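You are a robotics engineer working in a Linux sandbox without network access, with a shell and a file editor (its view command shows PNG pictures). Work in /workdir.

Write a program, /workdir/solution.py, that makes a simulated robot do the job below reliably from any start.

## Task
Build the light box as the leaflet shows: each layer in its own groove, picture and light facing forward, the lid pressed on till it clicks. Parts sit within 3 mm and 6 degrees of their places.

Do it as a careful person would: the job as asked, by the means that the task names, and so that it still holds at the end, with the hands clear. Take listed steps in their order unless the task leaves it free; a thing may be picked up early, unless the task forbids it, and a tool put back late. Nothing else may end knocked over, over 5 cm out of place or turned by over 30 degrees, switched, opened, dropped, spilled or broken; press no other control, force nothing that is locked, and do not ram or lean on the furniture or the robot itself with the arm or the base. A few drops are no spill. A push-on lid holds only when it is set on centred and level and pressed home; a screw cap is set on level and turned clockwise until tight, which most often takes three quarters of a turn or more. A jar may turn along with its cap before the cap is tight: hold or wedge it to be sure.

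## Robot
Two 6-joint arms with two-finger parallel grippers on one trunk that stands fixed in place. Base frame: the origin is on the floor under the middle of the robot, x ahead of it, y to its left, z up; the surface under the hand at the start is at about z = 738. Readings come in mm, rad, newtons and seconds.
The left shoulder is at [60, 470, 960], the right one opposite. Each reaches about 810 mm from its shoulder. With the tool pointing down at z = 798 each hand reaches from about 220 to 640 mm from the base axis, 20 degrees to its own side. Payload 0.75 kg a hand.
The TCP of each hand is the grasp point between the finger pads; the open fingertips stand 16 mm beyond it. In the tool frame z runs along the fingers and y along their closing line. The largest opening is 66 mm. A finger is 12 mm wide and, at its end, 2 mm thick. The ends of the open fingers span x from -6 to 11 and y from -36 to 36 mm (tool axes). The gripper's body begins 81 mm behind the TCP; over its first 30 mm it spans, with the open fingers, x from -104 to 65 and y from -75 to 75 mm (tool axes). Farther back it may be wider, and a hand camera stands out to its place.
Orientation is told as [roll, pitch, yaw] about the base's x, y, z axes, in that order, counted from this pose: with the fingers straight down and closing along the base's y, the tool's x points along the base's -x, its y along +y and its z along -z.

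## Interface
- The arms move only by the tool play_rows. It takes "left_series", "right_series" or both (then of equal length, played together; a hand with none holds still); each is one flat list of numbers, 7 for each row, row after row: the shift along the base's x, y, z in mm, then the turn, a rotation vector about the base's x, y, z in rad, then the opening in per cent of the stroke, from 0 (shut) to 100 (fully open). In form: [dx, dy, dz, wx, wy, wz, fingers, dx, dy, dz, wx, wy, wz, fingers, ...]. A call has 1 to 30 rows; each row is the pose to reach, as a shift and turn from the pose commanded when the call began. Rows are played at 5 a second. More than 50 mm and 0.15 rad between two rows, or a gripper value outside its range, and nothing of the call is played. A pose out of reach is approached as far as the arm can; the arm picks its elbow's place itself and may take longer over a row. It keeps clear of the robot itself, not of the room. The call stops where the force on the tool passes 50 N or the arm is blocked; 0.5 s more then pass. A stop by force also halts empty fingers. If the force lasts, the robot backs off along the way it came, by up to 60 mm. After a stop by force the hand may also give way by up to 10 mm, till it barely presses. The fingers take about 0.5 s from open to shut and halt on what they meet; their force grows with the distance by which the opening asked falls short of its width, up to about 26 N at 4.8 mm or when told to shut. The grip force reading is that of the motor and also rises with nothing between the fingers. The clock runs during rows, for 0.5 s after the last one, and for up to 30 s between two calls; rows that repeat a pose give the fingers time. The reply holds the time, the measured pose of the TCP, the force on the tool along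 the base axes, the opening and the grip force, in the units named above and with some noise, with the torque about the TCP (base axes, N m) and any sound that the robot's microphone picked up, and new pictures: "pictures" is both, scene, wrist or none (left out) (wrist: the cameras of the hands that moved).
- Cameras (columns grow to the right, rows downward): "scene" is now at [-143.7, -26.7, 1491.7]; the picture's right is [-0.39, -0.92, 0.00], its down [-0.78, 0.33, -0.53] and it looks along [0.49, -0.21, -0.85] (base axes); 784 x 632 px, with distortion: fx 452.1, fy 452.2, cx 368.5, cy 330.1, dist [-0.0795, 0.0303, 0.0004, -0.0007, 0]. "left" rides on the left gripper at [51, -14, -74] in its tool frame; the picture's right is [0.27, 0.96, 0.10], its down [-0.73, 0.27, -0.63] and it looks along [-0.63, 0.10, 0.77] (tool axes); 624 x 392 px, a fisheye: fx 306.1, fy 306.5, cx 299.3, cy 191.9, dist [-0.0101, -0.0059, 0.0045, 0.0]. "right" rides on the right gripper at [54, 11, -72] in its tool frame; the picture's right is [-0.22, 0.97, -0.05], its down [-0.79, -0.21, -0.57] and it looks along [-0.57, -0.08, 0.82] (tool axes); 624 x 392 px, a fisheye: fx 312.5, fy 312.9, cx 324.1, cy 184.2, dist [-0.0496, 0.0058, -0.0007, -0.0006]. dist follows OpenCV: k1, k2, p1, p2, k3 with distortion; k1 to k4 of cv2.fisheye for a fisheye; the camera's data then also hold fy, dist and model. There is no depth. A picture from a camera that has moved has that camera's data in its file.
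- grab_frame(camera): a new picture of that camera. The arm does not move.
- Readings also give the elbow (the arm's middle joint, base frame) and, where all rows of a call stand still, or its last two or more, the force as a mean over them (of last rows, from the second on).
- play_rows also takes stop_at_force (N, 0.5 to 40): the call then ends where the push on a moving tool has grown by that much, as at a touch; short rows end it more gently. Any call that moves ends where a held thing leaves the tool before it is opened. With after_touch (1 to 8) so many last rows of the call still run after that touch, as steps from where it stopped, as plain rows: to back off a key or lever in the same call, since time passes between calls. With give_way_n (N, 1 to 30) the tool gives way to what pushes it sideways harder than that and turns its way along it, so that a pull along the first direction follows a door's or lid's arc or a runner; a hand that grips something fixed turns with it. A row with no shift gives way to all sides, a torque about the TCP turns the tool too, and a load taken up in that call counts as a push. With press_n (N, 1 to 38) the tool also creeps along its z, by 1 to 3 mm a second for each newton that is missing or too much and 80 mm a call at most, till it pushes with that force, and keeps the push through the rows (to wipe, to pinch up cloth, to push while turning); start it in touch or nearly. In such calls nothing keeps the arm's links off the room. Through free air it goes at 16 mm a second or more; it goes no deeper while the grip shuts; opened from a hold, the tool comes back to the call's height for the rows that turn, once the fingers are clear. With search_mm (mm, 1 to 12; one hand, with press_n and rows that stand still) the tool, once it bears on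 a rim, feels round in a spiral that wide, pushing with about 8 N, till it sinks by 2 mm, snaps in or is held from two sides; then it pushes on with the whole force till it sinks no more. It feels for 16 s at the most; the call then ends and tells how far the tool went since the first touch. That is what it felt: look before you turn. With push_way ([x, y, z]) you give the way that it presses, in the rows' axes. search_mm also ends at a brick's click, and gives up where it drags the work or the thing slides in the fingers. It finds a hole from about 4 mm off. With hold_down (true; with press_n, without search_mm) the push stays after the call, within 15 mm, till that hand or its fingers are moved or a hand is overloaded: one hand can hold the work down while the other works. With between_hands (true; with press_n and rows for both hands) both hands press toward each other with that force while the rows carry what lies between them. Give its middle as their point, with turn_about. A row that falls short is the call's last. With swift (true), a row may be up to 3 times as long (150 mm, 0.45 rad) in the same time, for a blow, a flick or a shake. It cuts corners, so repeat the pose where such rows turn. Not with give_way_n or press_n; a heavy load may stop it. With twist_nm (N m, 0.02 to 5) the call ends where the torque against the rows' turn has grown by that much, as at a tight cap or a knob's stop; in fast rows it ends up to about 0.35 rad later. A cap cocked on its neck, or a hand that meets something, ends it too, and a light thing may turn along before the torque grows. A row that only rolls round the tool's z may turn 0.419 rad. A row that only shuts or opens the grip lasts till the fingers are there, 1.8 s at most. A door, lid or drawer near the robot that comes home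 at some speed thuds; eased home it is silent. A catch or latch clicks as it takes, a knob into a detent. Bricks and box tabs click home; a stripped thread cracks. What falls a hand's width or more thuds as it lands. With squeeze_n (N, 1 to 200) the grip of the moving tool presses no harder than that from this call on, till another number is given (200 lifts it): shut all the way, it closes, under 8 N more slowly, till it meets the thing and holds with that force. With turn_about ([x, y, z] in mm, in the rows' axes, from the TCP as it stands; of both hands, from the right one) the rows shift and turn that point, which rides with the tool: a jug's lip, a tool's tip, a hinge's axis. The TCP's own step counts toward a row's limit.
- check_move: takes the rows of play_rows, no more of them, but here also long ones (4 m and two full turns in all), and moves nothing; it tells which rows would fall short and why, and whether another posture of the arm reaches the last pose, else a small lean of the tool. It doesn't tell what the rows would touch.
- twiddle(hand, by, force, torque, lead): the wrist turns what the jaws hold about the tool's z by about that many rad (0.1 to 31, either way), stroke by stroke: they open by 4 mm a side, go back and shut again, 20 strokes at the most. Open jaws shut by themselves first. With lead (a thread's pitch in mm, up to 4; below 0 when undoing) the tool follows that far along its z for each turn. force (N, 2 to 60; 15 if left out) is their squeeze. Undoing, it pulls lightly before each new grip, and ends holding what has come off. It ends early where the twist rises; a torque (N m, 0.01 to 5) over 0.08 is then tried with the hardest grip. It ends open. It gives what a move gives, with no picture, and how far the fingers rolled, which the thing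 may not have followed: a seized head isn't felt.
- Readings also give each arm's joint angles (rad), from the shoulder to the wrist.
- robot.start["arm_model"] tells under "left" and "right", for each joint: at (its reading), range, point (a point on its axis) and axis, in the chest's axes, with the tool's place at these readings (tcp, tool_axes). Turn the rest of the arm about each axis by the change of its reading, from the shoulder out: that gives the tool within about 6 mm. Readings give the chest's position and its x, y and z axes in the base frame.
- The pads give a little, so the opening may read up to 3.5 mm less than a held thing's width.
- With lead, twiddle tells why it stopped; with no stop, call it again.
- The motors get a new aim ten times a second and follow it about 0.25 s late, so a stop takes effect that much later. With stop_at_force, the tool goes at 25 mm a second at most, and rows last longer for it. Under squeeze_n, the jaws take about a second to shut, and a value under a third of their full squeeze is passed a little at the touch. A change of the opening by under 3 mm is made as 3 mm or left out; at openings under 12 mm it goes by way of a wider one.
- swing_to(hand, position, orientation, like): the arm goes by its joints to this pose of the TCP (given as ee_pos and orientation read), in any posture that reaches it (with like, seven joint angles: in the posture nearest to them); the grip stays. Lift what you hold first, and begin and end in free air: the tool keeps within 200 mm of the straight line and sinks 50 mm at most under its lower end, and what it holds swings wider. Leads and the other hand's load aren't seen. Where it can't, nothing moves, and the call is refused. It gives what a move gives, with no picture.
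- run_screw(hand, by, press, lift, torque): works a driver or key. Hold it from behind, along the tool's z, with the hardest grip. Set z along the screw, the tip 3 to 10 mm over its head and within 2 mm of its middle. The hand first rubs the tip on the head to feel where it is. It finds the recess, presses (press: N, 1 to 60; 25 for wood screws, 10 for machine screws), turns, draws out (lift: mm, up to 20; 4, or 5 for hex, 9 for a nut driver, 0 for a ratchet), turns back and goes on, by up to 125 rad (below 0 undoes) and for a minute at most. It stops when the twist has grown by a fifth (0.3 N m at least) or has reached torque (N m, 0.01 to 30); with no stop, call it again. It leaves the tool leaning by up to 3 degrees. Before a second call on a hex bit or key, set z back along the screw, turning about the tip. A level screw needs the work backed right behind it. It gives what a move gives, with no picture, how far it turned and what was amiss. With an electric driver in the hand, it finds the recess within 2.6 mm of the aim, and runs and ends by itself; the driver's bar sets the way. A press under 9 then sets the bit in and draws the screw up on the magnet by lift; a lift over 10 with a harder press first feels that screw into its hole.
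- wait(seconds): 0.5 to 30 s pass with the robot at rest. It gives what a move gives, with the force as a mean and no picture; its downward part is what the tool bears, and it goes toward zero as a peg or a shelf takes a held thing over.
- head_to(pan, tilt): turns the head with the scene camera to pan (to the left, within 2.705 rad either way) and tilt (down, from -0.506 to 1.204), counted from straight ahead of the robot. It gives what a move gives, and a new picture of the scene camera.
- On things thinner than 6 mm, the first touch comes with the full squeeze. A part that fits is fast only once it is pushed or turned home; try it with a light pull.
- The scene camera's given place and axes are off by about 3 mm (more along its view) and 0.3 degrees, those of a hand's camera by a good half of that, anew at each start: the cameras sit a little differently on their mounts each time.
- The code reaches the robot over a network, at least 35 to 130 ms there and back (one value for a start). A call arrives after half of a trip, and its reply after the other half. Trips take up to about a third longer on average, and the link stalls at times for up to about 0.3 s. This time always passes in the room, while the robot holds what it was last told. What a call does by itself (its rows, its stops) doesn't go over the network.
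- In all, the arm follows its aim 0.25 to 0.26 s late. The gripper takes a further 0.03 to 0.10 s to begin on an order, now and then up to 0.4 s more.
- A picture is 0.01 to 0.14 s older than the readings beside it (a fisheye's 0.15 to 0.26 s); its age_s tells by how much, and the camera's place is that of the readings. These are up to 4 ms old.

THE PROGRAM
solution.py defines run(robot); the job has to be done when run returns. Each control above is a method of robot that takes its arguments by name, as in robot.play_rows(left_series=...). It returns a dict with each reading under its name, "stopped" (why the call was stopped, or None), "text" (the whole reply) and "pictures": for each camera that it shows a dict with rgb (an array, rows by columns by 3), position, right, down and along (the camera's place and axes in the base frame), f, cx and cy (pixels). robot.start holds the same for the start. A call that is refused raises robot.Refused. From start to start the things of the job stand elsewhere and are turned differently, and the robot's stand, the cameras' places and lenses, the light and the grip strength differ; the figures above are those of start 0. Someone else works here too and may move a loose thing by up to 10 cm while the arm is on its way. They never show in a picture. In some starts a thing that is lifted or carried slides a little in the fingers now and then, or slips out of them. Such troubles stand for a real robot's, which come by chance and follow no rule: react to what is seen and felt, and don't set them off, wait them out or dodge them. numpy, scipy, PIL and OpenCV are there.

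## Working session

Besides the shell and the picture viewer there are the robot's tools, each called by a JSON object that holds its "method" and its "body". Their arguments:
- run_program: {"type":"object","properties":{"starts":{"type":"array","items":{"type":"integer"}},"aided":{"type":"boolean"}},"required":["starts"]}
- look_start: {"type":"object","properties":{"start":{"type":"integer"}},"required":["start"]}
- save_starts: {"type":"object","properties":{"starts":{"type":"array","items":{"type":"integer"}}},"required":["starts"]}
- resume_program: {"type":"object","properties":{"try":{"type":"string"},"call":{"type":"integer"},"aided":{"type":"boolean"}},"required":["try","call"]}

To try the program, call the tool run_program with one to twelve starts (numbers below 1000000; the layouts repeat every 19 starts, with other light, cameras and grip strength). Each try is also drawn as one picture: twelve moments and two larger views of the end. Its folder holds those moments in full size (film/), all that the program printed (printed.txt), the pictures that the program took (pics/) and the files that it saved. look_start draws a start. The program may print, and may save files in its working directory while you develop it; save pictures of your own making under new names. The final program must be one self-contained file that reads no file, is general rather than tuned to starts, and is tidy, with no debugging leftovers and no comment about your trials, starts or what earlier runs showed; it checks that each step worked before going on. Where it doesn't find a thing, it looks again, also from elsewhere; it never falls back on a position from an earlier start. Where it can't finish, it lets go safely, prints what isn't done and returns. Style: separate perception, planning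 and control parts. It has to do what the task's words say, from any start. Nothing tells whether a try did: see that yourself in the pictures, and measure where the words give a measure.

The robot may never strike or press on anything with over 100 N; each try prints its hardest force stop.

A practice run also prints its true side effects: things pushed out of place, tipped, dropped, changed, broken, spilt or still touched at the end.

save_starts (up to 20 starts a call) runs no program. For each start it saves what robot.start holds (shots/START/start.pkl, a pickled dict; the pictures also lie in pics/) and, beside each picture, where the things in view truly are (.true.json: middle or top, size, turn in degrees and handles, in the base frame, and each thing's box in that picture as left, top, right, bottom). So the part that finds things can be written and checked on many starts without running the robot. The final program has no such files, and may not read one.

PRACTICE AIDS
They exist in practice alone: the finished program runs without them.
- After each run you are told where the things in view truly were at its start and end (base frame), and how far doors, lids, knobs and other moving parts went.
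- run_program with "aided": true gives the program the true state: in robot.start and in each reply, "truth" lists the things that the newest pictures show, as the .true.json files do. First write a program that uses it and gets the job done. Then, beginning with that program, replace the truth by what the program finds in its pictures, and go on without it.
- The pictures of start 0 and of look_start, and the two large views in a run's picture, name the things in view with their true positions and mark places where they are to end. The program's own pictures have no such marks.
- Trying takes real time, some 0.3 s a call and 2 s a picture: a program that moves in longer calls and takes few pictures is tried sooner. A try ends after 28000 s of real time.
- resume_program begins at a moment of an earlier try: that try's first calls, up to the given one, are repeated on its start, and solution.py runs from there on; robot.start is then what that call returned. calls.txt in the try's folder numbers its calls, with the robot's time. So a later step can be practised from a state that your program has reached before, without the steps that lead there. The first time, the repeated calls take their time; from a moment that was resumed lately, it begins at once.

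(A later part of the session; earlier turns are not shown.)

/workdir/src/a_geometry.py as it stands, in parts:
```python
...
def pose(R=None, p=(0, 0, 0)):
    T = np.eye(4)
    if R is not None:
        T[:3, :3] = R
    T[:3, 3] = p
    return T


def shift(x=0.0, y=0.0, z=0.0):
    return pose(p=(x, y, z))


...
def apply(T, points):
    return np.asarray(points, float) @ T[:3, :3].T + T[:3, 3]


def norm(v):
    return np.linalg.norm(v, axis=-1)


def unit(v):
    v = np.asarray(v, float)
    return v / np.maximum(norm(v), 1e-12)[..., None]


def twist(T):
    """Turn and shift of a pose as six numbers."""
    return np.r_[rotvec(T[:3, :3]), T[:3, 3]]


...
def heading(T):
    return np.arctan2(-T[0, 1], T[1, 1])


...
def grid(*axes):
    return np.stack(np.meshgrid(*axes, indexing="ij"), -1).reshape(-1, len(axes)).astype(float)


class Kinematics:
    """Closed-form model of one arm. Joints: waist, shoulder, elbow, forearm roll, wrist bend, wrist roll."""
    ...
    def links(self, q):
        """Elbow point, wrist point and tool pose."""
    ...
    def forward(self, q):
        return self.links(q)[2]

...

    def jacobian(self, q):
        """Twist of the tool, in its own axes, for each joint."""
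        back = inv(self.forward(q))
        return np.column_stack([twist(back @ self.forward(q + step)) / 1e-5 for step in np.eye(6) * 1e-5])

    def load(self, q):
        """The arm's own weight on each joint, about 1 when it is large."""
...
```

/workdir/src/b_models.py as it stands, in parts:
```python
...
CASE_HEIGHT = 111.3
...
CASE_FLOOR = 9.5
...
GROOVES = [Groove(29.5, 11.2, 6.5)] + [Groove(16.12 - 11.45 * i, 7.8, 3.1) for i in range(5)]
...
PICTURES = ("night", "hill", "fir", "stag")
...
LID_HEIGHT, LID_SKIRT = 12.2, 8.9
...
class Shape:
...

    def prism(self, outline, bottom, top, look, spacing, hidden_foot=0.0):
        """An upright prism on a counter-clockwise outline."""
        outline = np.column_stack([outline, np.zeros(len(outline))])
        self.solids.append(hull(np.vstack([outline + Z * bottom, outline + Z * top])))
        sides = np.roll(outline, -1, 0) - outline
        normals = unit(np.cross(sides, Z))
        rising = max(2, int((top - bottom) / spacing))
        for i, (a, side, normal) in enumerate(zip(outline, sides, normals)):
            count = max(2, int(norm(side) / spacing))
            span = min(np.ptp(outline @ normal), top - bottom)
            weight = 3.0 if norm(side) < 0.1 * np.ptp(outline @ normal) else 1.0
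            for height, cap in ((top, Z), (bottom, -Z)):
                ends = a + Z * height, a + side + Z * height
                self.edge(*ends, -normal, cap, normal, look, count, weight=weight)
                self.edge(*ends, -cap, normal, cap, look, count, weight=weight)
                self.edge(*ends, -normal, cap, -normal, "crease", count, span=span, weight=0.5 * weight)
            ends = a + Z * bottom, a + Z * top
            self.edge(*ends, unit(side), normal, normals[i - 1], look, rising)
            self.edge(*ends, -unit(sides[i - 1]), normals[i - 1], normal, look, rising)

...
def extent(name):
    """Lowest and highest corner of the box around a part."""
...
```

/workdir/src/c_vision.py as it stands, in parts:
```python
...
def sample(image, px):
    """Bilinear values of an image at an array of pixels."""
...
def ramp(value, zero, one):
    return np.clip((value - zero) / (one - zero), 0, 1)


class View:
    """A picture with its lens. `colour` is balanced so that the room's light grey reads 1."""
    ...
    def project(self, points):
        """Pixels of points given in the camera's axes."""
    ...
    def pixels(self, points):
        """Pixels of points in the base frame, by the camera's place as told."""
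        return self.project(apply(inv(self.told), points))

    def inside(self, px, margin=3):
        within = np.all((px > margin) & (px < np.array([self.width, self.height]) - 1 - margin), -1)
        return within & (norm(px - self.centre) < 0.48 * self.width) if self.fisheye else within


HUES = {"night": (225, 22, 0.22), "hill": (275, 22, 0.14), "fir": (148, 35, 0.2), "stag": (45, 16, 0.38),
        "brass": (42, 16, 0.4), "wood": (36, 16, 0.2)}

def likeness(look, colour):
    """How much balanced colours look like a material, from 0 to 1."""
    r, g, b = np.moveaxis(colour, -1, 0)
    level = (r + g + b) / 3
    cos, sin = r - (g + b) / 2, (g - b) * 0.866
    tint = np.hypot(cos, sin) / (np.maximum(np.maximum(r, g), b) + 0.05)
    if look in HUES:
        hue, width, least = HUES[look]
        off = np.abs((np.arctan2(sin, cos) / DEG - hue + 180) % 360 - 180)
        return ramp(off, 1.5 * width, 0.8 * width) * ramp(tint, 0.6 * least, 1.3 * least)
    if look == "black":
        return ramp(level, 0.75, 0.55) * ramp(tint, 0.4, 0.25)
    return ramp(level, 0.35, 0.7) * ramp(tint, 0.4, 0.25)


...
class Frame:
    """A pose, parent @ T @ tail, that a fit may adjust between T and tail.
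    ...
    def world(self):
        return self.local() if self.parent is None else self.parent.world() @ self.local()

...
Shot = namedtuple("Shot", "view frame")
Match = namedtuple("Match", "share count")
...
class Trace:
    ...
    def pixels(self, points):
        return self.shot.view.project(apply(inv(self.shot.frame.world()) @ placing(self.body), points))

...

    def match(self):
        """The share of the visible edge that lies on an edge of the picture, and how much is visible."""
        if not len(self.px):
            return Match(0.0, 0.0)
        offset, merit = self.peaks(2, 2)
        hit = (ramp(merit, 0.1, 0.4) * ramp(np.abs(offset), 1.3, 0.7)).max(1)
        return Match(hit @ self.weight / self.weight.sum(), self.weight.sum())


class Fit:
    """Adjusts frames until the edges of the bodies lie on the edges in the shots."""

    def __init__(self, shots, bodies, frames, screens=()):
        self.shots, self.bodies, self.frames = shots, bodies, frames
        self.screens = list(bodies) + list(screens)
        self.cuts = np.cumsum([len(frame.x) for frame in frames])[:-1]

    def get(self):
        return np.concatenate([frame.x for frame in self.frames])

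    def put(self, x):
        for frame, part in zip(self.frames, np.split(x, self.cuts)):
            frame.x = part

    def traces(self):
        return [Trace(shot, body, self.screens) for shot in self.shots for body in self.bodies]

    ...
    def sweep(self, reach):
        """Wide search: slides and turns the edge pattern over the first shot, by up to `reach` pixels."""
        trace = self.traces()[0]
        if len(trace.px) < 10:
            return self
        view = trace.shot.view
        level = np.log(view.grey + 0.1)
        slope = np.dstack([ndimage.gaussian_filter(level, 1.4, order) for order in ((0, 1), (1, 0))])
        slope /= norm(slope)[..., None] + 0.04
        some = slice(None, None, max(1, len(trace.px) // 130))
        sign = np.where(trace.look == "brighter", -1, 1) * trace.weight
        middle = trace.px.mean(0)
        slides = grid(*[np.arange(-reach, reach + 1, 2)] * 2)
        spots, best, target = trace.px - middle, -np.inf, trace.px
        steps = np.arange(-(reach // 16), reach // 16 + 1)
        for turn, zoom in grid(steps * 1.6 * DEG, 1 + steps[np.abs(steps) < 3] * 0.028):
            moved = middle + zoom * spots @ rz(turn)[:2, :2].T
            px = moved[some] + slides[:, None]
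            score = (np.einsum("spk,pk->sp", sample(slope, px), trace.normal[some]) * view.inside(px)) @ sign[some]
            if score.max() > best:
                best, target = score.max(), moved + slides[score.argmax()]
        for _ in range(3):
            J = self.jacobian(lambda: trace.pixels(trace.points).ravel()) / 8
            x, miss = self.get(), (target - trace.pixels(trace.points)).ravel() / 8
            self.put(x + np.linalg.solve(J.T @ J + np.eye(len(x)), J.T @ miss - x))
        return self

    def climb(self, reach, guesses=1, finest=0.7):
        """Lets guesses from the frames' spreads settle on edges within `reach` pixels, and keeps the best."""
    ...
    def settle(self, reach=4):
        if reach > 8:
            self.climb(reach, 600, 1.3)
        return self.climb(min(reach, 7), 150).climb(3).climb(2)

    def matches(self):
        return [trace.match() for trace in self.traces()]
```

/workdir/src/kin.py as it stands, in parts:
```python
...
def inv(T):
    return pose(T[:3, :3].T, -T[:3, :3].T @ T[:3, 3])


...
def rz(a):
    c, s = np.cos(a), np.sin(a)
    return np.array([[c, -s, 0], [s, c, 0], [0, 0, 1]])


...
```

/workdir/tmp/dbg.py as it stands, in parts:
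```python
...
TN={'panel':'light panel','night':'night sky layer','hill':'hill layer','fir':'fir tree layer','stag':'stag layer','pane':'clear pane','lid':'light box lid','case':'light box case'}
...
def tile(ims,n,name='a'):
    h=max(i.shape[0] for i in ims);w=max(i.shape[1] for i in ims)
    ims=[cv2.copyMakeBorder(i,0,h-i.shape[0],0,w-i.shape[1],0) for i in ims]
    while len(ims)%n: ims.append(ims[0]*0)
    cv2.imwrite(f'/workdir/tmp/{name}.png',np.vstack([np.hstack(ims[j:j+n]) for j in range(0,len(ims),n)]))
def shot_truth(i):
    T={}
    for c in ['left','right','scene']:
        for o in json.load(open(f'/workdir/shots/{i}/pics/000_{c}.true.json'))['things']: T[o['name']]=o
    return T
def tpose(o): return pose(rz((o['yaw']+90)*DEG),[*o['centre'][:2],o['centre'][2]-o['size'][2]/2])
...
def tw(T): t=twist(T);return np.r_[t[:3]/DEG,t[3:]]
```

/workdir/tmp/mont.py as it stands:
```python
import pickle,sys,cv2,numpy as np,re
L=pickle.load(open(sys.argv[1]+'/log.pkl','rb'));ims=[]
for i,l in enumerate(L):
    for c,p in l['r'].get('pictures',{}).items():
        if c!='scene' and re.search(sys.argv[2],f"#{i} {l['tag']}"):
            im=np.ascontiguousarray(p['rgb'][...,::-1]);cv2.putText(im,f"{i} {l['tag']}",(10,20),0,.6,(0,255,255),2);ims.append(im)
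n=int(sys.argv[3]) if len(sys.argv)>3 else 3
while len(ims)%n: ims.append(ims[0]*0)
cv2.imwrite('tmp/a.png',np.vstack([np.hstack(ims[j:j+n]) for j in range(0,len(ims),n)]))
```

View /workdir/tmp/a.png

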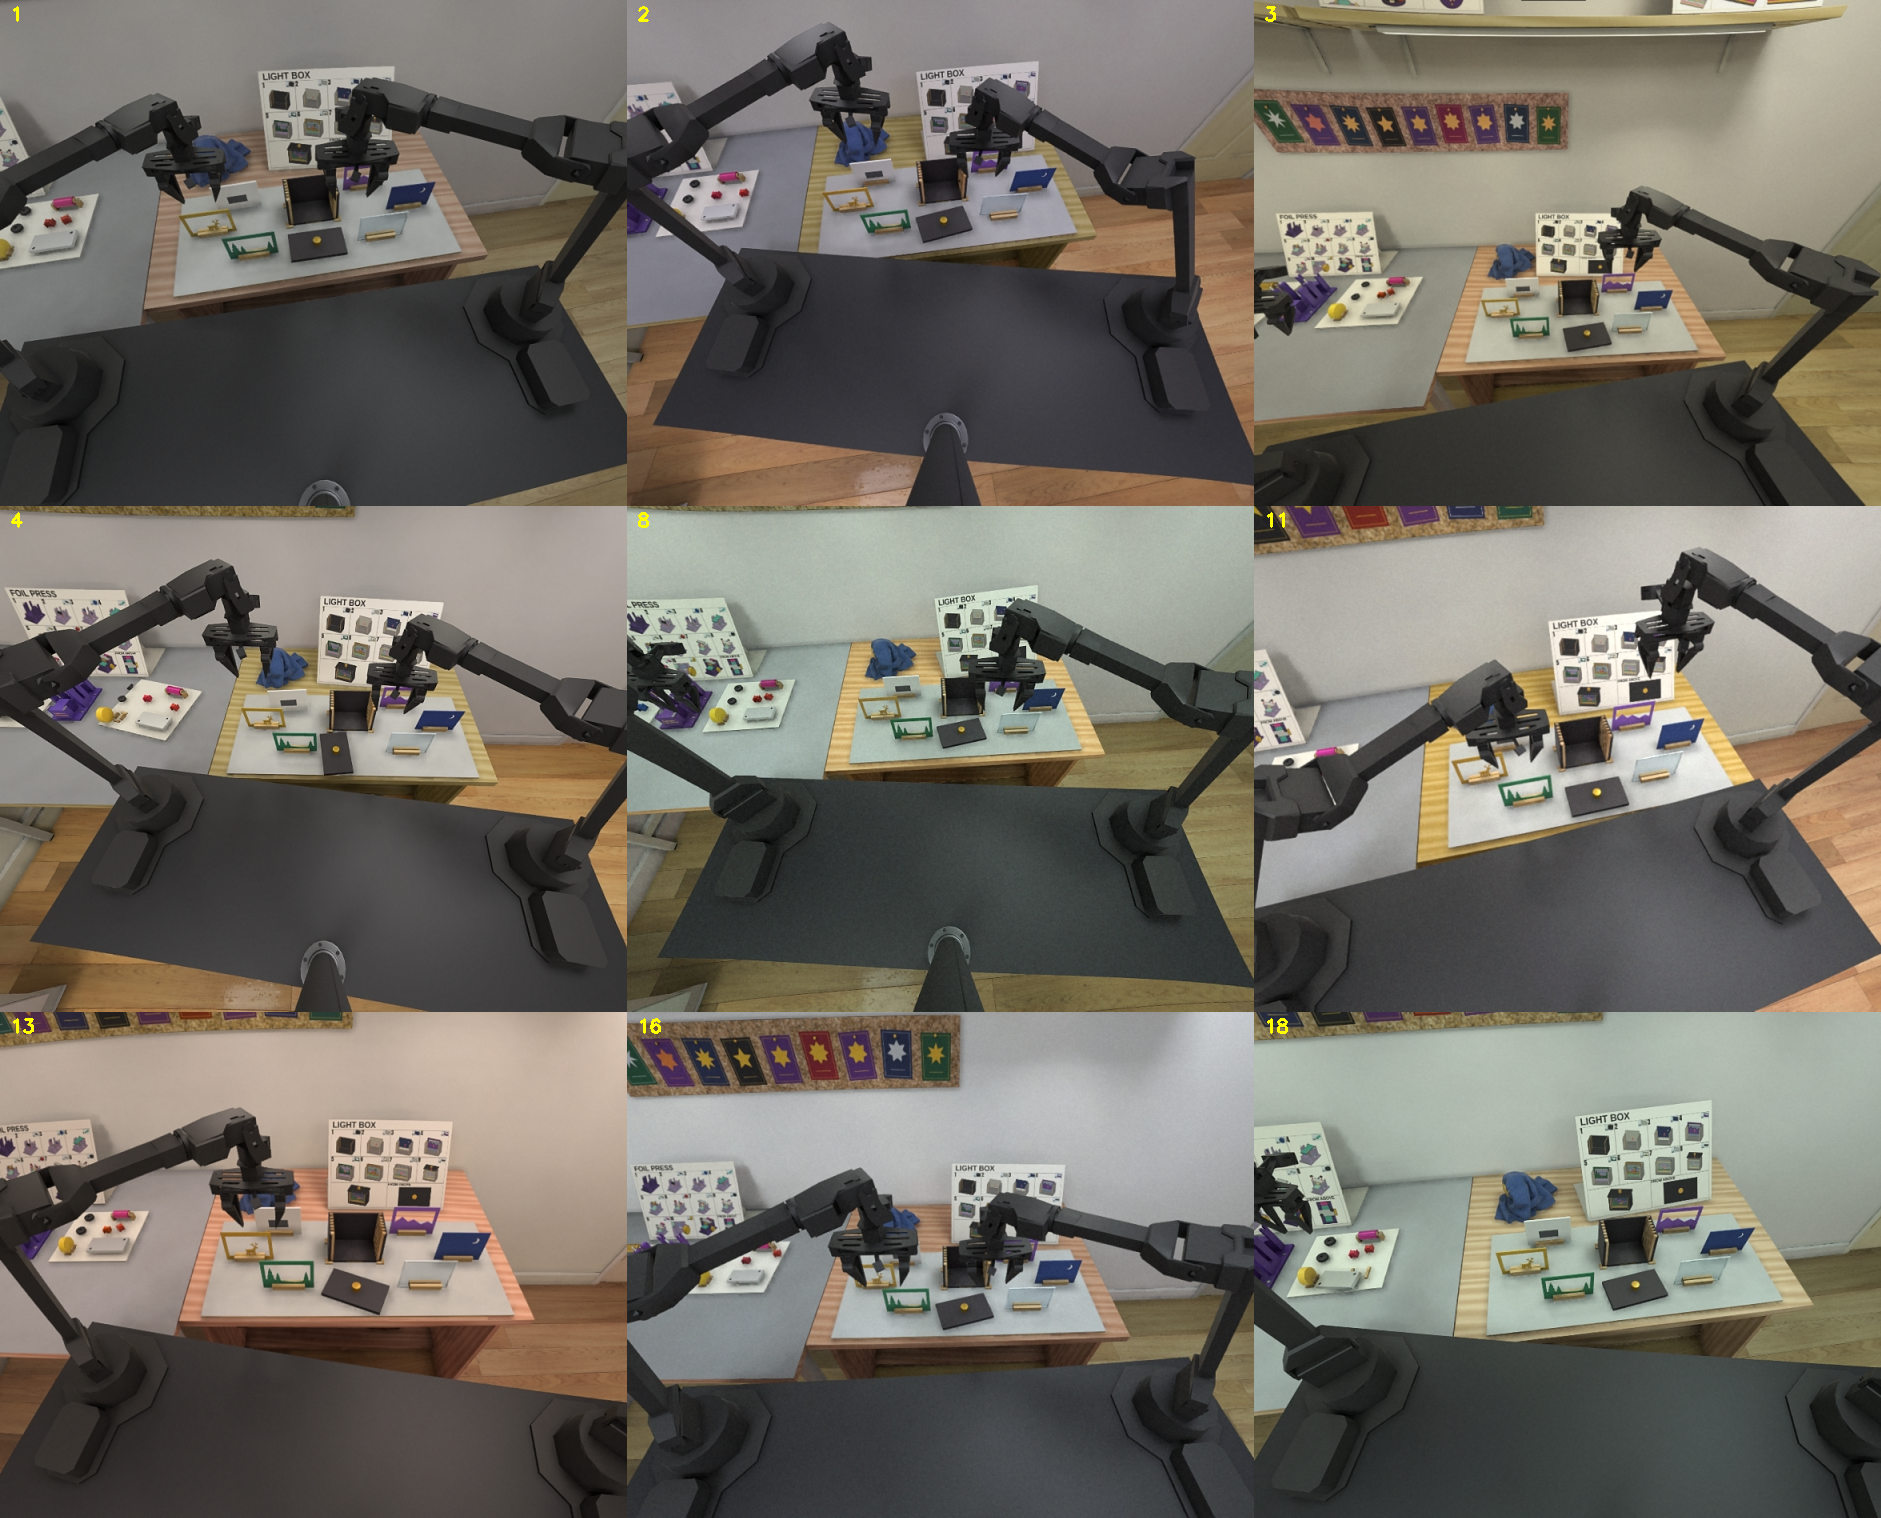

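```bash
cd /workdir && cat > tmp/t11.py <<'EOF'
exec(open('tmp/dbg.py').read())
rows=[]
for i in [0,2,3,4,8,11,13,15]:
    s=pickle.load(open(f'shots/{i}/start.pkl','rb'));v=View(s['pictures']['scene']);T=shot_truth(i);sc=T['hill layer']['size'][0]/134
    out=[]
    for n in THICKNESS:
        o=dict(T[TN[n]]);o['yaw']=(o['yaw']+180)%180-180;P=tpose(o)
        g=grid([0],np.arange(90,-90,-.6),np.arange(125,-25,-.6)).reshape(300,250,3).transpose(1,0,2)
        im=sample(v.colour,v.pixels(apply(P,g*sc)));rows.append(np.clip(im[...,::-1]*170,0,255).astype(np.uint8))
        c=np.median(sample(v.colour,v.pixels(apply(P,sc*grid([0],[-62,62],np.arange(20,90,5))))),0);r,g_,b=c
        cos,sin=r-(g_+b)/2,(g_-b)*.866
        out.append(f'{n} {np.arctan2(sin,cos)/DEG%360:.0f} {np.hypot(cos,sin)/(c.max()+.05):.2f} {c.mean():.2f}')
    print(i,*out,sep=' | ')
tile(rows,6)
EOF
python3 tmp/t11.py
```

```text
0 | panel 23 0.01 1.01 | night 229 0.40 0.28 | hill 278 0.33 0.49 | fir 147 0.19 0.55 | stag 42 0.26 0.79 | pane 197 0.04 0.71
2 | panel 244 0.00 1.03 | night 230 0.46 0.40 | hill 261 0.29 0.41 | fir 150 0.36 0.43 | stag 40 0.44 0.66 | pane 210 0.11 0.99
3 | panel 43 0.01 1.08 | night 228 0.38 0.38 | hill 288 0.29 0.58 | fir 146 0.24 0.47 | stag 44 0.36 0.67 | pane 200 0.08 0.94
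4 | panel 64 0.03 1.06 | night 229 0.48 0.35 | hill 273 0.25 0.44 | fir 150 0.41 0.35 | stag 47 0.53 0.59 | pane 195 0.09 1.00
8 | panel 98 0.02 0.94 | night 222 0.40 0.29 | hill 189 0.08 0.19 | fir 149 0.21 0.55 | stag 44 0.22 0.74 | pane 192 0.09 0.88
11 | panel 242 0.01 0.31 | night 227 0.43 0.43 | hill 277 0.31 0.63 | fir 148 0.33 0.46 | stag 41 0.49 0.62 | pane 204 0.08 1.06
13 | panel 19 0.06 0.88 | night 248 0.12 0.60 | hill 355 0.12 0.91 | fir 159 0.13 0.75 | stag 45 0.12 0.88 | pane 207 0.08 0.99
15 | panel 47 0.04 0.88 | night 223 0.41 0.32 | hill 270 0.33 0.53 | fir 141 0.34 0.36 | stag 40 0.43 0.54 | pane 196 0.08 0.81
```

View /workdir/tmp/a.png

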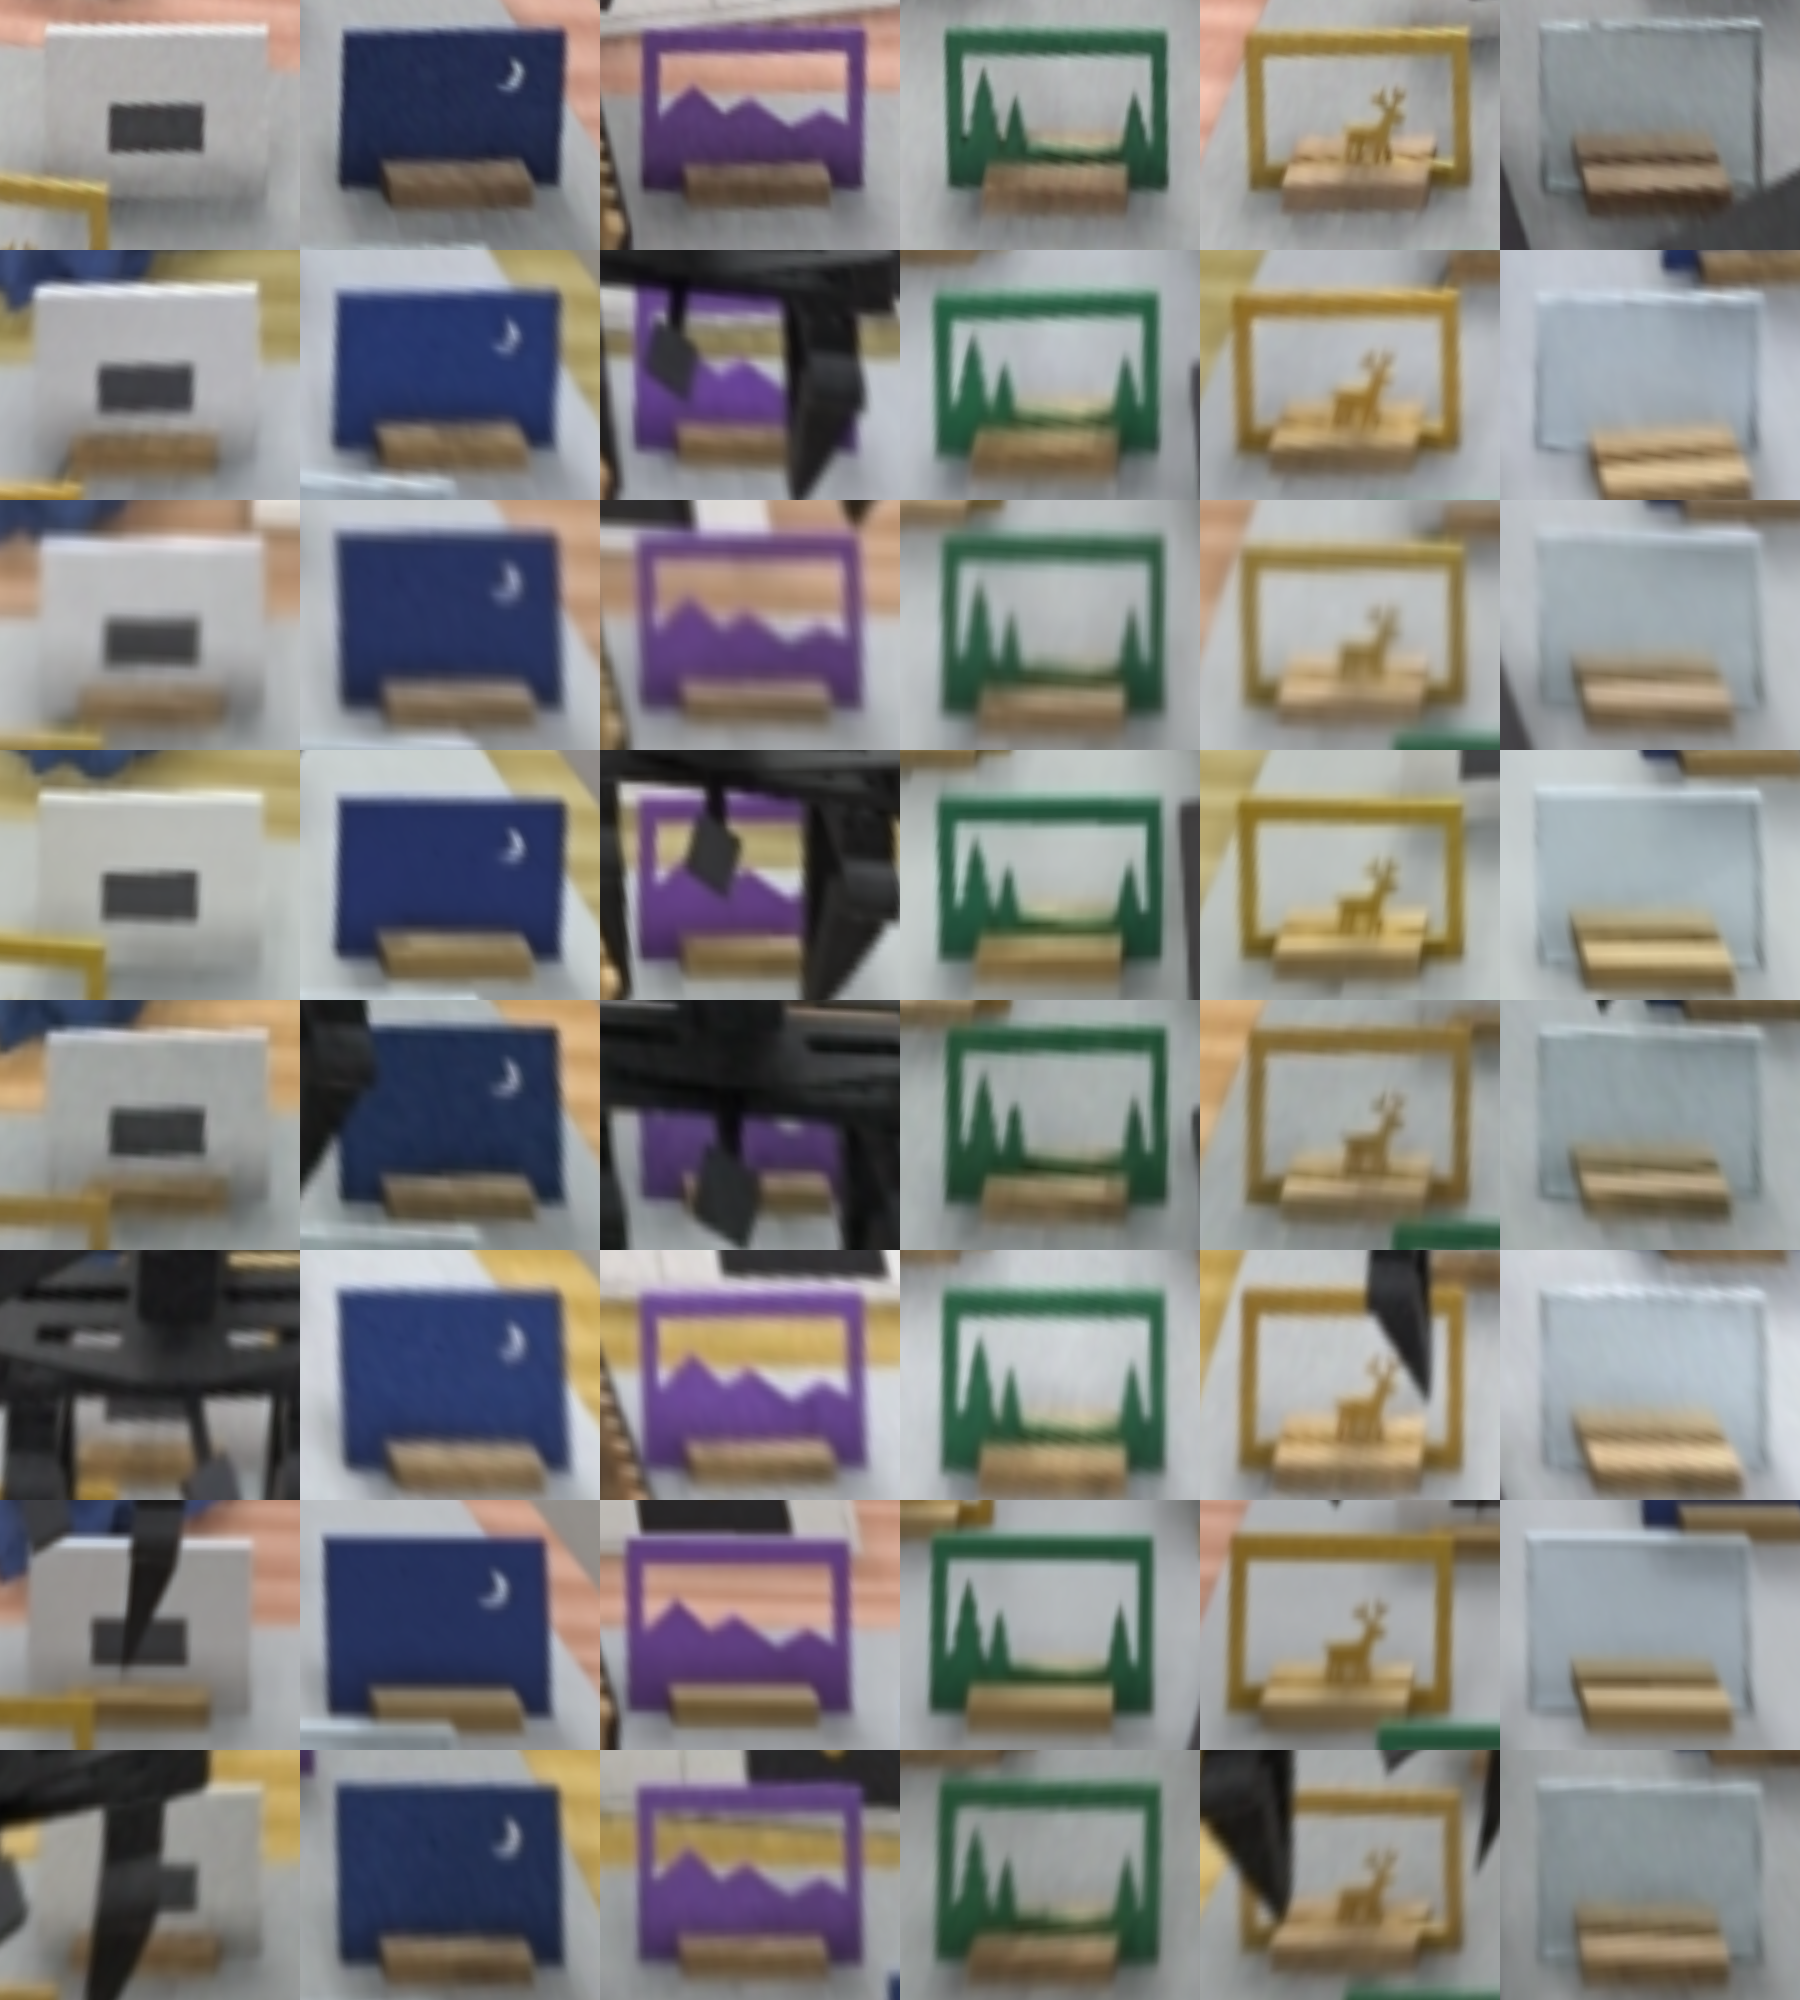

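```bash
cd /workdir && cat > src/d_survey.py <<'EOF'
# ======================================================================== perception: finding things from afar

def spots(x, y, z):
    return grid(*(np.atleast_1d(axis) for axis in (x, y, z)))


def signature(name):
    """What a thing looks like from the front: (look, points, weight), with weights under 0 where the look ends."""
    across, upward = np.linspace(-56, 56, 7), np.linspace(25, 85, 4)
    face = spots(0, across, upward + 5)
    around = np.vstack([spots(0, across, 112), spots(0, (-76, 76), upward)])
    if name == "case":
        return [("dark", spots(38, (-50, 0, 50), (30, 65, 100)), 0.3), ("dark", spots((-30, 10), (-30, 30), 9), 0.2),
                ("wood", spots(np.linspace(-38, 30, 7), (-66, 66), CASE_HEIGHT), 0.3),
                ("wood", spots(-42, (-65, 65), (20, 50, 80, 105)), 0.2),
                ("dark", spots(-54, across, 0), -0.3), ("dark", spots(53, across, CASE_HEIGHT), -0.15),
                ("dark", spots((-40, 40), (-95, 95), 60), -0.2)]
    if name == "lid":
        ring = lambda x, y, z: np.vstack([spots((-x, x), across, z), spots((-30, 0, 30), (-y, y), z)])
        return [("dark", ring(39, 71, LID_HEIGHT), 0.6), ("dark", ring(58, 90, 6), -0.6),
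                ("brass", spots((-4, 4), (-4, 4), 25), 0.4)]
    if name == "panel back":
        rim = np.vstack([spots(0, (-38, 38), (26, 36, 46)), spots(0, (-20, 0, 20), 60)])
        return [("dark", spots(0, (-21, 0, 21), (29, 43)), 0.5), ("pale", rim, 0.25), ("dark", rim, -0.3),
                ("pale", spots(0, across, (70, 90)), 0.15), ("ridge", spots(0, across, 101), 0.1),
                ("dark", face[face[:, 2] > 60], -0.8)]
    if name == "pane":
        return [("glass", face, 0.6), ("glass", around, -0.6), ("ridge", spots(0, across, 100), 0.4)]
    if name in ("night", "panel"):
        return [(name, face, 1.0), (name, around, -1.0)]
    bars = np.vstack([spots(0, across, 95), spots(0, (-62, 62), upward)])
    return [(name, bars, 1.0), (name, around, -0.6), (name, spots(0, across[1:-1], 78), -0.5)]


class Floorplan:
    """Slides the signature of a thing over the level of the board in one picture."""

    CELL, RIM = 3.0, 40

    def __init__(self, shot, level, low, high):
        self.shot, self.level, self.planes, self.maps = shot, level, {}, {}
        axes = [np.arange(a - self.CELL * self.RIM, b + self.CELL * self.RIM, self.CELL) for a, b in zip(low, high)]
        self.cells = grid(*axes, [0]).reshape(len(axes[0]), -1, 3)

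    def map(self, look):
        view = self.shot.view
        if look not in self.maps:
            if look == "ridge":
                lower = cv2.morphologyEx(view.grey, cv2.MORPH_OPEN, np.ones((7, 1), np.uint8))
                found = cv2.dilate(ramp(view.grey / (lower + 0.02), 1.03, 1.12), np.ones((2, 1), np.uint8))
            else:
                found = likeness(look, view.colour)
            self.maps[look] = found.astype(np.float32)
        return self.maps[look]

    def plane(self, look, height):
        if (look, height) not in self.planes:
            px = self.shot.view.project(apply(inv(self.shot.frame.world()), self.cells + Z * (self.level + height)))
            self.planes[look, height] = sample(self.map(look), px) * self.shot.view.inside(px)
        return self.planes[look, height]

    def find(self, name, headings, scale=1.0):
        """The best score, 1 at the most, and the pose that has it."""
        rim, (rows, columns) = self.RIM, self.cells.shape[:2]
        best = -np.inf, None
        for turn in headings:
            score = np.zeros((rows - 2 * rim, columns - 2 * rim), np.float32)
            for look, points, weight in signature(name):
                for x, y, z in scale * points @ rz(turn).T:
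                    i, j = int(round(x / self.CELL)), int(round(y / self.CELL))
                    plane = self.plane(look, round(z))
                    score += np.float32(weight / len(points)) * plane[rim + i:rows - rim + i, rim + j:columns - rim + j]
            score = cv2.GaussianBlur(score, (0, 0), 0.7)
            if score.max() > best[0]:
                i, j = np.unravel_index(score.argmax(), score.shape)
                best = score.max(), pose(rz(turn), self.cells[rim + i, rim + j] + Z * self.level)
        return best


EOF
python3 - <<'EOF'
import re
p='/workdir/src/c_vision.py';s=open(p).read()
s=s.replace('''HUES = {"night": (225, 22, 0.22), "hill": (275, 22, 0.14), "fir": (148, 35, 0.2), "stag": (45, 16, 0.38),
        "brass": (42, 16, 0.4), "wood": (36, 16, 0.2)}''','''HUES = {"night": (226, 18, 0.22), "hill": (275, 24, 0.16), "fir": (148, 35, 0.2), "stag": (44, 16, 0.34),
        "panel": (50, 20, 0.14), "brass": (42, 16, 0.4), "wood": (36, 18, 0.16)}''')
s=s.replace('''    if look == "black":
        return ramp(level, 0.75, 0.55) * ramp(tint, 0.4, 0.25)
''','''    if look == "dark":
        return ramp(level, 0.7, 0.5) * ramp(tint, 0.35, 0.2)
    if look == "glass":
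        return ramp(level, 0.45, 0.6) * ramp((b + g - 2 * r) / (level + 0.05), 0.0, 0.14) * ramp(tint, 0.3, 0.2)
''')
s=s.replace('look == "black"','look == "dark"')
s=s.replace('''    if look in HUES:
        own =''','''    if look in PICTURES + ("brass",):
        own =''')
open(p,'w').write(s)
p='/workdir/src/b_models.py';s=open(p).read()
s=s.replace('"black"','"dark"').replace(', hidden_foot=0.0','')
open(p,'w').write(s)
EOF
cat > tmp/t12.py <<'EOF'
exec(open('tmp/dbg.py').read())
for i in range(20):
    s=pickle.load(open(f'shots/{i}/start.pkl','rb'));v=View(s['pictures']['scene']);T=shot_truth(i)
    t0=time.time();shot=Shot(v,Frame(v.told))
    sc,C=Floorplan(shot,747,(250,-600),(750,600)).find('case',np.arange(-40,41,4)*DEG)
    out=[];F=Floorplan(shot,747,C[:2,3]-[300,450],C[:2,3]+[220,450])
    for n in ['case','lid','panel back','panel','night','hill','fir','stag','pane']:
        if n=='case': a,P=sc,C
        else: a,P=F.find(n,heading(C)+(np.arange(-90,90,5) if n=='lid' else np.arange(-24,25,4))*DEG)
        o=T.get(TN[n.split()[0]])
        if o is None: out.append(f'{n[:2]} {a:.2f} ?');continue
        d=tw(inv(tpose(o))@P);out.append(f'{n[:2]} {a:.2f} {norm(d[3:5]):3.0f} {(d[2]+90)%180-90:3.0f}')
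    print(f'{i:2d}',*out,round(time.time()-t0,1),sep=' |')
EOF
python3 tmp/t12.py
```

```text
 0 |ca 0.98  12  -1 |li 0.88   9   0 |pa 0.95  11   1 |pa 0.56 108  -3 |ni 0.99   8  -1 |hi 0.93  11  -1 |fi 0.92   5  -2 |st 0.91   5  -1 |pa 0.53   9  -1 |0.7
 1 |ca 0.86   6  -1 |li 0.98   3  -1 |pa 0.80   1   1 |pa 0.56 124   1 |ni 0.99   2  -1 |hi 0.51   5   7 |fi 0.90   4  -1 |st 0.88   4  -1 |pa 0.47   1  -1 |0.7
 2 |ca 0.87   3  -4 |li 0.98   2   1 |pa 0.95   4   0 |pa 0.67 273 -24 |ni 1.00   4  -4 |hi 0.64   3  -5 |fi 0.93   1   4 |st 0.86   2   4 |pa 0.45  56  14 |0.7
 3 |ca 0.94   2  -2 |li 0.95   3   1 |pa 0.89   4  -6 |pa 0.53 128   2 |ni 0.99   4  -2 |hi 0.84   6  -2 |fi 0.81   3  -2 |st 0.68   3  -2 |pa 0.49   8  -2 |0.7
 4 |ca 0.86   4  -7 |li 0.91   7  -3 |pa 0.95   5   1 |pa 0.65 613 -35 |ni 0.99   7  -3 |hi 0.59   7   1 |fi 0.91   6   1 |st 0.88   9   1 |pa 0.52   1  -3 |0.7
 5 |ca 0.88  11   0 |li 0.97  11   0 |pa 0.77 253   8 |pa 0.61 257  -8 |ni 0.99  16   0 |hi 0.92  12   4 |fi 0.81   7  -4 |st 0.76   8  -4 |pa 0.49 206  -4 |0.7
 6 |ca 0.99   9   1 |li 0.94   8   1 |pa 0.75 507 -15 |pa 0.66 401 -11 |ni 0.97  10  -3 |hi 0.92   8   1 |fi 0.86   8  -2 |st 0.74   7   1 |pa 0.45   5   1 |0.7
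 7 |ca 0.98  14   2 |li 0.99  10   1 |pa 0.94  17  -2 |pa 0.54 139   6 |ni 0.99  19  -6 |hi 0.98  21  -2 |fi 0.90  15   1 |st 0.88  17   6 |pa 0.44 432 -10 |0.7
 8 |ca 0.73  14   2 |li 0.94   9   1 |pa 0.93  16   6 |pa 0.68 621  22 |ni 0.92  13   2 |hi 0.34  54 -10 |fi 0.92  11  -2 |st 0.79  14   2 |pa 0.53  49  14 |0.7
 9 |ca 0.93   2  -2 |li 0.95   3  -2 |pa 0.88   3  10 |pa 0.48 150  -2 |ni 0.98   5   2 |hi 0.92   5   2 |fi 0.81   6  -3 |st 0.82   2   6 |pa 0.49   2  -2 |0.7
10 |ca 0.96   8  -1 |li 0.97   4  -2 |pa 0.62 301 -25 |pa 0.61 668 -25 |ni 0.99   7  -1 |hi 0.91   7  -5 |fi 0.86   3   3 |st 0.77   4   3 |pa 0.53  13  -1 |0.7
11 |ca 0.94   5  -1 |li 0.98   7  -2 |pa 0.79 273  15 |pa 0.77 177  23 |ni 0.99  10  -1 |hi 0.92   6   4 |fi 0.85   4  -1 |st 0.65   5  -1 |pa 0.48   3  -1 |0.8
12 |ca 0.96   5   3 |li 0.99   4   1 |pa 0.77 307   7 |pa 0.56 727  15 |ni 0.99   6  -1 |hi 0.97   4  -1 |fi 0.95   4  -1 |st 0.84   2   3 |pa 0.55   3  -1 |0.7
13 |ca 0.97  10  -2 |li 0.96   8   1 |pa 0.73 358 -18 |pa 0.54 157  10 |ni 0.99  13  -6 |hi 0.93  15  -6 |fi 0.80  14   6 |st 0.85  16   6 |pa 0.61  12  -2 |0.7
14 |ca 0.91   8   2 |li 0.99   8   2 |pa 0.93  15   2 |pa 0.74 602  18 |ni 0.99  13  -2 |hi 0.35  55  -7 |fi 0.94   8   1 |st 0.87  11   2 |pa 0.67  11  -2 |0.8
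15 |ca 0.98   1   2 |li 0.99   4  -1 |pa 0.71 254   2 |pa 0.58 370  -6 |ni 0.98  10  -2 |hi 0.95   7   2 |fi 0.91   6  -2 |st 0.56   4  -2 |pa 0.59   6  -2 |0.7
16 |ca 0.73   6  -2 |li 0.96   2  -1 |pa 0.71 260  14 |pa 0.62 427 -26 |ni 0.98   6  -2 |hi 0.56   1   6 |fi 0.93   1  -2 |st 0.45   4  -2 |pa 0.55   2  -2 |0.7
17 |ca 0.96   8  -3 |li 0.92   8   3 |pa 0.73 517 -29 |pa 0.60 611  -1 |ni 0.99   5  -3 |hi 0.95   2  -2 |fi 0.93   4   2 |st 0.78   6   1 |pa 0.42 339  -7 |0.7
18 |ca 0.89 ? |li 0.95   4   2 |pa 0.93  12  -4 |pa 0.69 293   0 |ni 0.99  11   0 |hi 0.94  11   0 |fi 0.94   5   0 |st 0.92   5   0 |pa 0.64  11   0 |0.7
19 |ca 0.97   4  -1 |li 0.89   5   0 |pa 0.91   5   1 |pa 0.58 730 -11 |ni 0.98  10  -1 |hi 0.91   9   3 |fi 0.87   4  -2 |st 0.82   4  -1 |pa 0.48   4  -1 |0.7
```

```bash
cd /workdir && df -h . | tail -1; ls runs/005_start0/pics | head; du -sh runs/*; python3 - <<'EOF'
import pickle,cv2,numpy as np,glob
L=pickle.load(open('/workdir/runs/005_start0/log.pkl','rb'))
r=L[3]['r'];print(r['text'],r['taken'],{k:v for k,v in r['pictures']['left'].items() if k!='rgb'})
for f in sorted(glob.glob('/workdir/runs/005_start0/pics/*left.png'))[:2]:
    im=cv2.imread(f)[...,::-1];print(f,np.abs(im.astype(int)-r['pictures']['left']['rgb']).max())
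m=L[0]['r']['arm_model']['right'];print(m['range'],m['axis'])
print(L[0]['r'].keys())
EOF
```

```text
/dev/vda        252G  1.6G   80G   2% /
000_left.json
000_left.png
000_right.json
000_right.png
000_scene.json
000_scene.png
005_left.json
005_left.png
014_right.json
014_right.png
34M	runs/002_start0
7.8M	runs/003_start0
7.6M	runs/003_start7
44M	runs/004_start0
29M	runs/005_start0
4.4M	runs/006_start0
taken  {'position': array([ 261.6,  -19.1, 1016.5]), 'right': array([-0.6989, -0.6625,  0.2693]), 'down': array([-0.585 ,  0.313 , -0.7482]), 'along': array([ 0.4115, -0.6804, -0.6064]), 'f': 306.1, 'cx': 299.3, 'cy': 191.9, 'fy': 306.5, 'dist': array([-0.0101, -0.0059,  0.0045,  0.    ]), 'model': 'fisheye', 'age_s': 0.167}
/workdir/runs/005_start0/pics/000_left.png 231
/workdir/runs/005_start0/pics/005_left.png 0
[[-3.05433, 3.05433], [-1.81514, 1.22173], [0.0, 0.0], [0.03491, 3.10669], [-3.05433, 3.05433], [-1.8326, 2.19911], [-3.05433, 3.05433]] [[0.0, 0.0, 1.0], [-0.1167, 0.9932, 0.0], [0.0, 0.0, 0.0], [-0.1167, 0.9932, 0.0], [0.9885, 0.1162, -0.0964], [-0.1169, 0.9931, -0.0013], [-0.0094, -0.0024, -1.0]]
dict_keys(['stopped', 'text', 'time', 'left_ee_pos', 'left_orientation', 'left_wrist_force', 'left_wrist_torque', 'left_grip_width', 'left_grasp_force', 'left_joint angles', 'left_elbow', 'right_ee_pos', 'right_orientation', 'right_wrist_force', 'right_wrist_torque', 'right_grip_width', 'right_grasp_force', 'right_joint angles', 'right_elbow', 'chest position', 'chest axes', 'head pan, tilt', 'truth', 'pictures', 'arm_model'])
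```

```bash
cd /workdir && python3 - <<'EOF'
p='src/a_geometry.py';s=open(p).read()
a=s.index('    def jacobian(self, q):')
s=s[:a]+'''    def allows(self, q, margin=0.04):
        return bool(np.all((q > self.low + margin) & (q < self.high - margin)) and q[4] > 0.22 + margin)

    def screws(self, q):
        """The joints' axes, a point on each, and the tool pose."""
        elbow, wrist, T = self.links(q)
        sideways = rz(q[0])[:, 1]
        axes = np.array([Z, sideways, sideways, unit(wrist - elbow), T[:3, :3] @ rz(-q[5])[:, 1], T[:3, 2]])
        return axes, np.array([self.shoulder, self.shoulder, elbow, wrist, wrist, wrist]), T

    def jacobian(self, q):
        """Twist of the tool, in its own axes, for each joint."""
        axes, points, T = self.screws(q)
        return np.hstack([axes @ T[:3, :3], np.cross(axes, T[:3, 3] - points) @ T[:3, :3]]).T

    def load(self, q):
        """The arm's own weight on each joint, about 1 when it is large."""
        axes, points, T = self.screws(q)
        levers = np.outer([1, 1, 0, 0, 0, 0], points[2] - self.shoulder) + 1.4 * (points[3] - points) + 72 * T[:3, 2]
        return -np.cross(axes, levers)[:, 2] / [700, 700, 400, 70, 70, 70]


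'''
open(p,'w').write(s)
p='src/c_vision.py';s=open(p).read()
a=s.index('    def matches(self):')
s=s[:a]+'''    def match(self):
        shares, counts = np.array([trace.match() for trace in self.traces()]).T
        return Match(shares @ counts / max(counts.sum(), 1e-9), counts.sum())

    def solve(self, reach, good, tries=5, slide=0):
        """Settles from one guess after another until a good share of the edges match, and keeps the best."""
        start, random, best = self.get(), np.random.default_rng(0), None
        for attempt in range(tries):
            self.put(start + min(attempt, 1) * random.normal(size=len(start)))
            if slide:
                self.sweep(slide)
            match = self.settle(reach).match()
            score = match.count * (match.share - 0.3) - 0.5 * self.get() @ self.get()
            if best is None or score > best[0]:
                best = score, self.get(), match
            if best[2].share > good:
                break
        self.put(best[1])
        return self.climb(2).match()


'''
open(p,'w').write(s)
p='src/b_models.py';s=open(p).read()
s+='''HAND_BALLS = np.array([(0, y, -103, 28) for y in (-50, -17, 17, 50)]
                      + [(46, 0, -86, 22), (-48, 0, -118, 22), (-80, 0, -108, 28), (0, 0, -150, 40)], float)
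FINGER_BALLS = np.array([(0, 1, 10, 6), (0, 4, -4, 10), (0, 9, -24, 17), (0, 17, -55, 26)], float)


def hand_balls(width):
    """Balls (middle and radius) that cover a hand."""
    finger = FINGER_BALLS + (0, width / 2, 0, 0)
    return np.vstack([HAND_BALLS, finger, finger * (1, -1, 1, 1)])


def part_balls(name, scale):
    low, high = extent(name) * scale
    axes = [np.linspace(a + 4, b - 4, int((b - a) / 16) + 1) if b - a > 16 else [(a + b) / 2] for a, b in zip(low, high)]
    return grid(*axes, [8])


def moved(T, balls):
    return np.column_stack([apply(T, balls[:, :3]), balls[:, 3]])


class Kit:
    """Where the things are, as last seen. `seated` gives the groove of each layer that is in the case."""

    def __init__(self):
        self.scale, self.case = 1.0, None
        self.loose, self.seated, self.holders = {}, {}, []

    def seat(self, groove, height=0.0):
        """The place of a layer in a groove, or of the lid (groove None), raised by a height."""
        x, z = (0, CASE_HEIGHT - LID_SKIRT) if groove is None else (GROOVES[groove].x, CASE_FLOOR)
        return self.case @ shift(x * self.scale, 0, z * self.scale + height)

    def things(self, without=()):
        """Name and pose of all that is not in a hand."""
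        things = [("case", self.case)] + list(self.loose.items()) + [("holder", T) for T in self.holders]
        things += [(name, self.seat(groove)) for name, groove in self.seated.items()]
        return [(name, T) for name, T in things if name not in without]


'''
open(p,'w').write(s)
p='src/c_vision.py';s=open(p).read()
s=s.replace('''        spots, best, target = trace.px - middle''','''        spread, best, target = trace.px - middle''').replace('''            moved = middle + zoom * spots @ rz(turn)[:2, :2].T
            px = moved[some] + slides[:, None]''','''            pattern = middle + zoom * spread @ rz(turn)[:2, :2].T
            px = pattern[some] + slides[:, None]''').replace('moved + slides[score.argmax()]','pattern + slides[score.argmax()]')
open(p,'w').write(s)
EOF
cat > tmp/t13.py <<'EOF'
exec(open('tmp/dbg.py').read())
s=pickle.load(open('shots/0/start.pkl','rb'));k=Kinematics(s,'right');q=np.array([.3,.4,1.5,.7,1.,.5])
back = inv(k.forward(q));J=np.column_stack([twist(back @ k.forward(q + step)) / 1e-5 for step in np.eye(6) * 1e-5])
print(np.abs(J-k.jacobian(q)).max())
def energy(joints):
    elbow, wrist, T = k.links(joints)
    return elbow[2] + 1.4 * wrist[2] + 72 * T[2, 2]
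print(np.array([energy(q) - energy(q + step) for step in np.eye(6) * 1e-5]) / 1e-5 / [700, 700, 400, 70, 70, 70],k.load(q))
# leaflet stand geometry in the case frame
for i in range(18):
    T=shot_truth(i)
    if 'light box leaflet' in T:
        o=T['light box leaflet'];C=tpose(T['light box case']);P=inv(C)@tpose(o);w,d,h=o['size']
        print(i,o['size'],apply(P,[[-d/2,w/2,0],[-d/2,-w/2,0],[d/2,0,h]]).round().tolist())
EOF
python3 tmp/t13.py; python3 tmp/mont.py runs/004_start0 '(over|#(18|53|94|134|172|210) )' 3
```

```text
0.0018951064024577136
[ 0.    1.19  1.05 -0.53  0.12  0.  ] [-0.    1.19  1.05 -0.53  0.12 -0.  ]
0 [433.0, 198.0, 273.0] [[163.0, 17.0, -8.0], [208.0, -413.0, -8.0], [383.0, -177.0, 264.0]]
2 [426.0, 195.0, 269.0] [[151.0, 36.0, -10.0], [174.0, -390.0, -10.0], [357.0, -167.0, 260.0]]
5 [390.0, 179.0, 247.0] [[223.0, 62.0, -9.0], [162.0, -323.0, -9.0], [369.0, -159.0, 238.0]]
6 [410.0, 188.0, 259.0] [[187.0, 67.0, -8.0], [173.0, -343.0, -8.0], [368.0, -144.0, 250.0]]
7 [420.0, 193.0, 265.0] [[178.0, 79.0, -8.0], [229.0, -338.0, -8.0], [395.0, -106.0, 256.0]]
9 [444.0, 204.0, 280.0] [[173.0, 54.0, -8.0], [196.0, -389.0, -8.0], [388.0, -157.0, 272.0]]
10 [444.0, 204.0, 280.0] [[167.0, 123.0, -8.0], [182.0, -320.0, -8.0], [379.0, -91.0, 272.0]]
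12 [437.0, 200.0, 276.0] [[158.0, 59.0, -9.0], [158.0, -378.0, -9.0], [358.0, -160.0, 267.0]]
15 [420.0, 193.0, 266.0] [[180.0, 54.0, -9.0], [151.0, -365.0, -9.0], [358.0, -169.0, 257.0]]
17 [418.0, 192.0, 264.0] [[188.0, 82.0, -9.0], [180.0, -336.0, -9.0], [376.0, -130.0, 255.0]]
```

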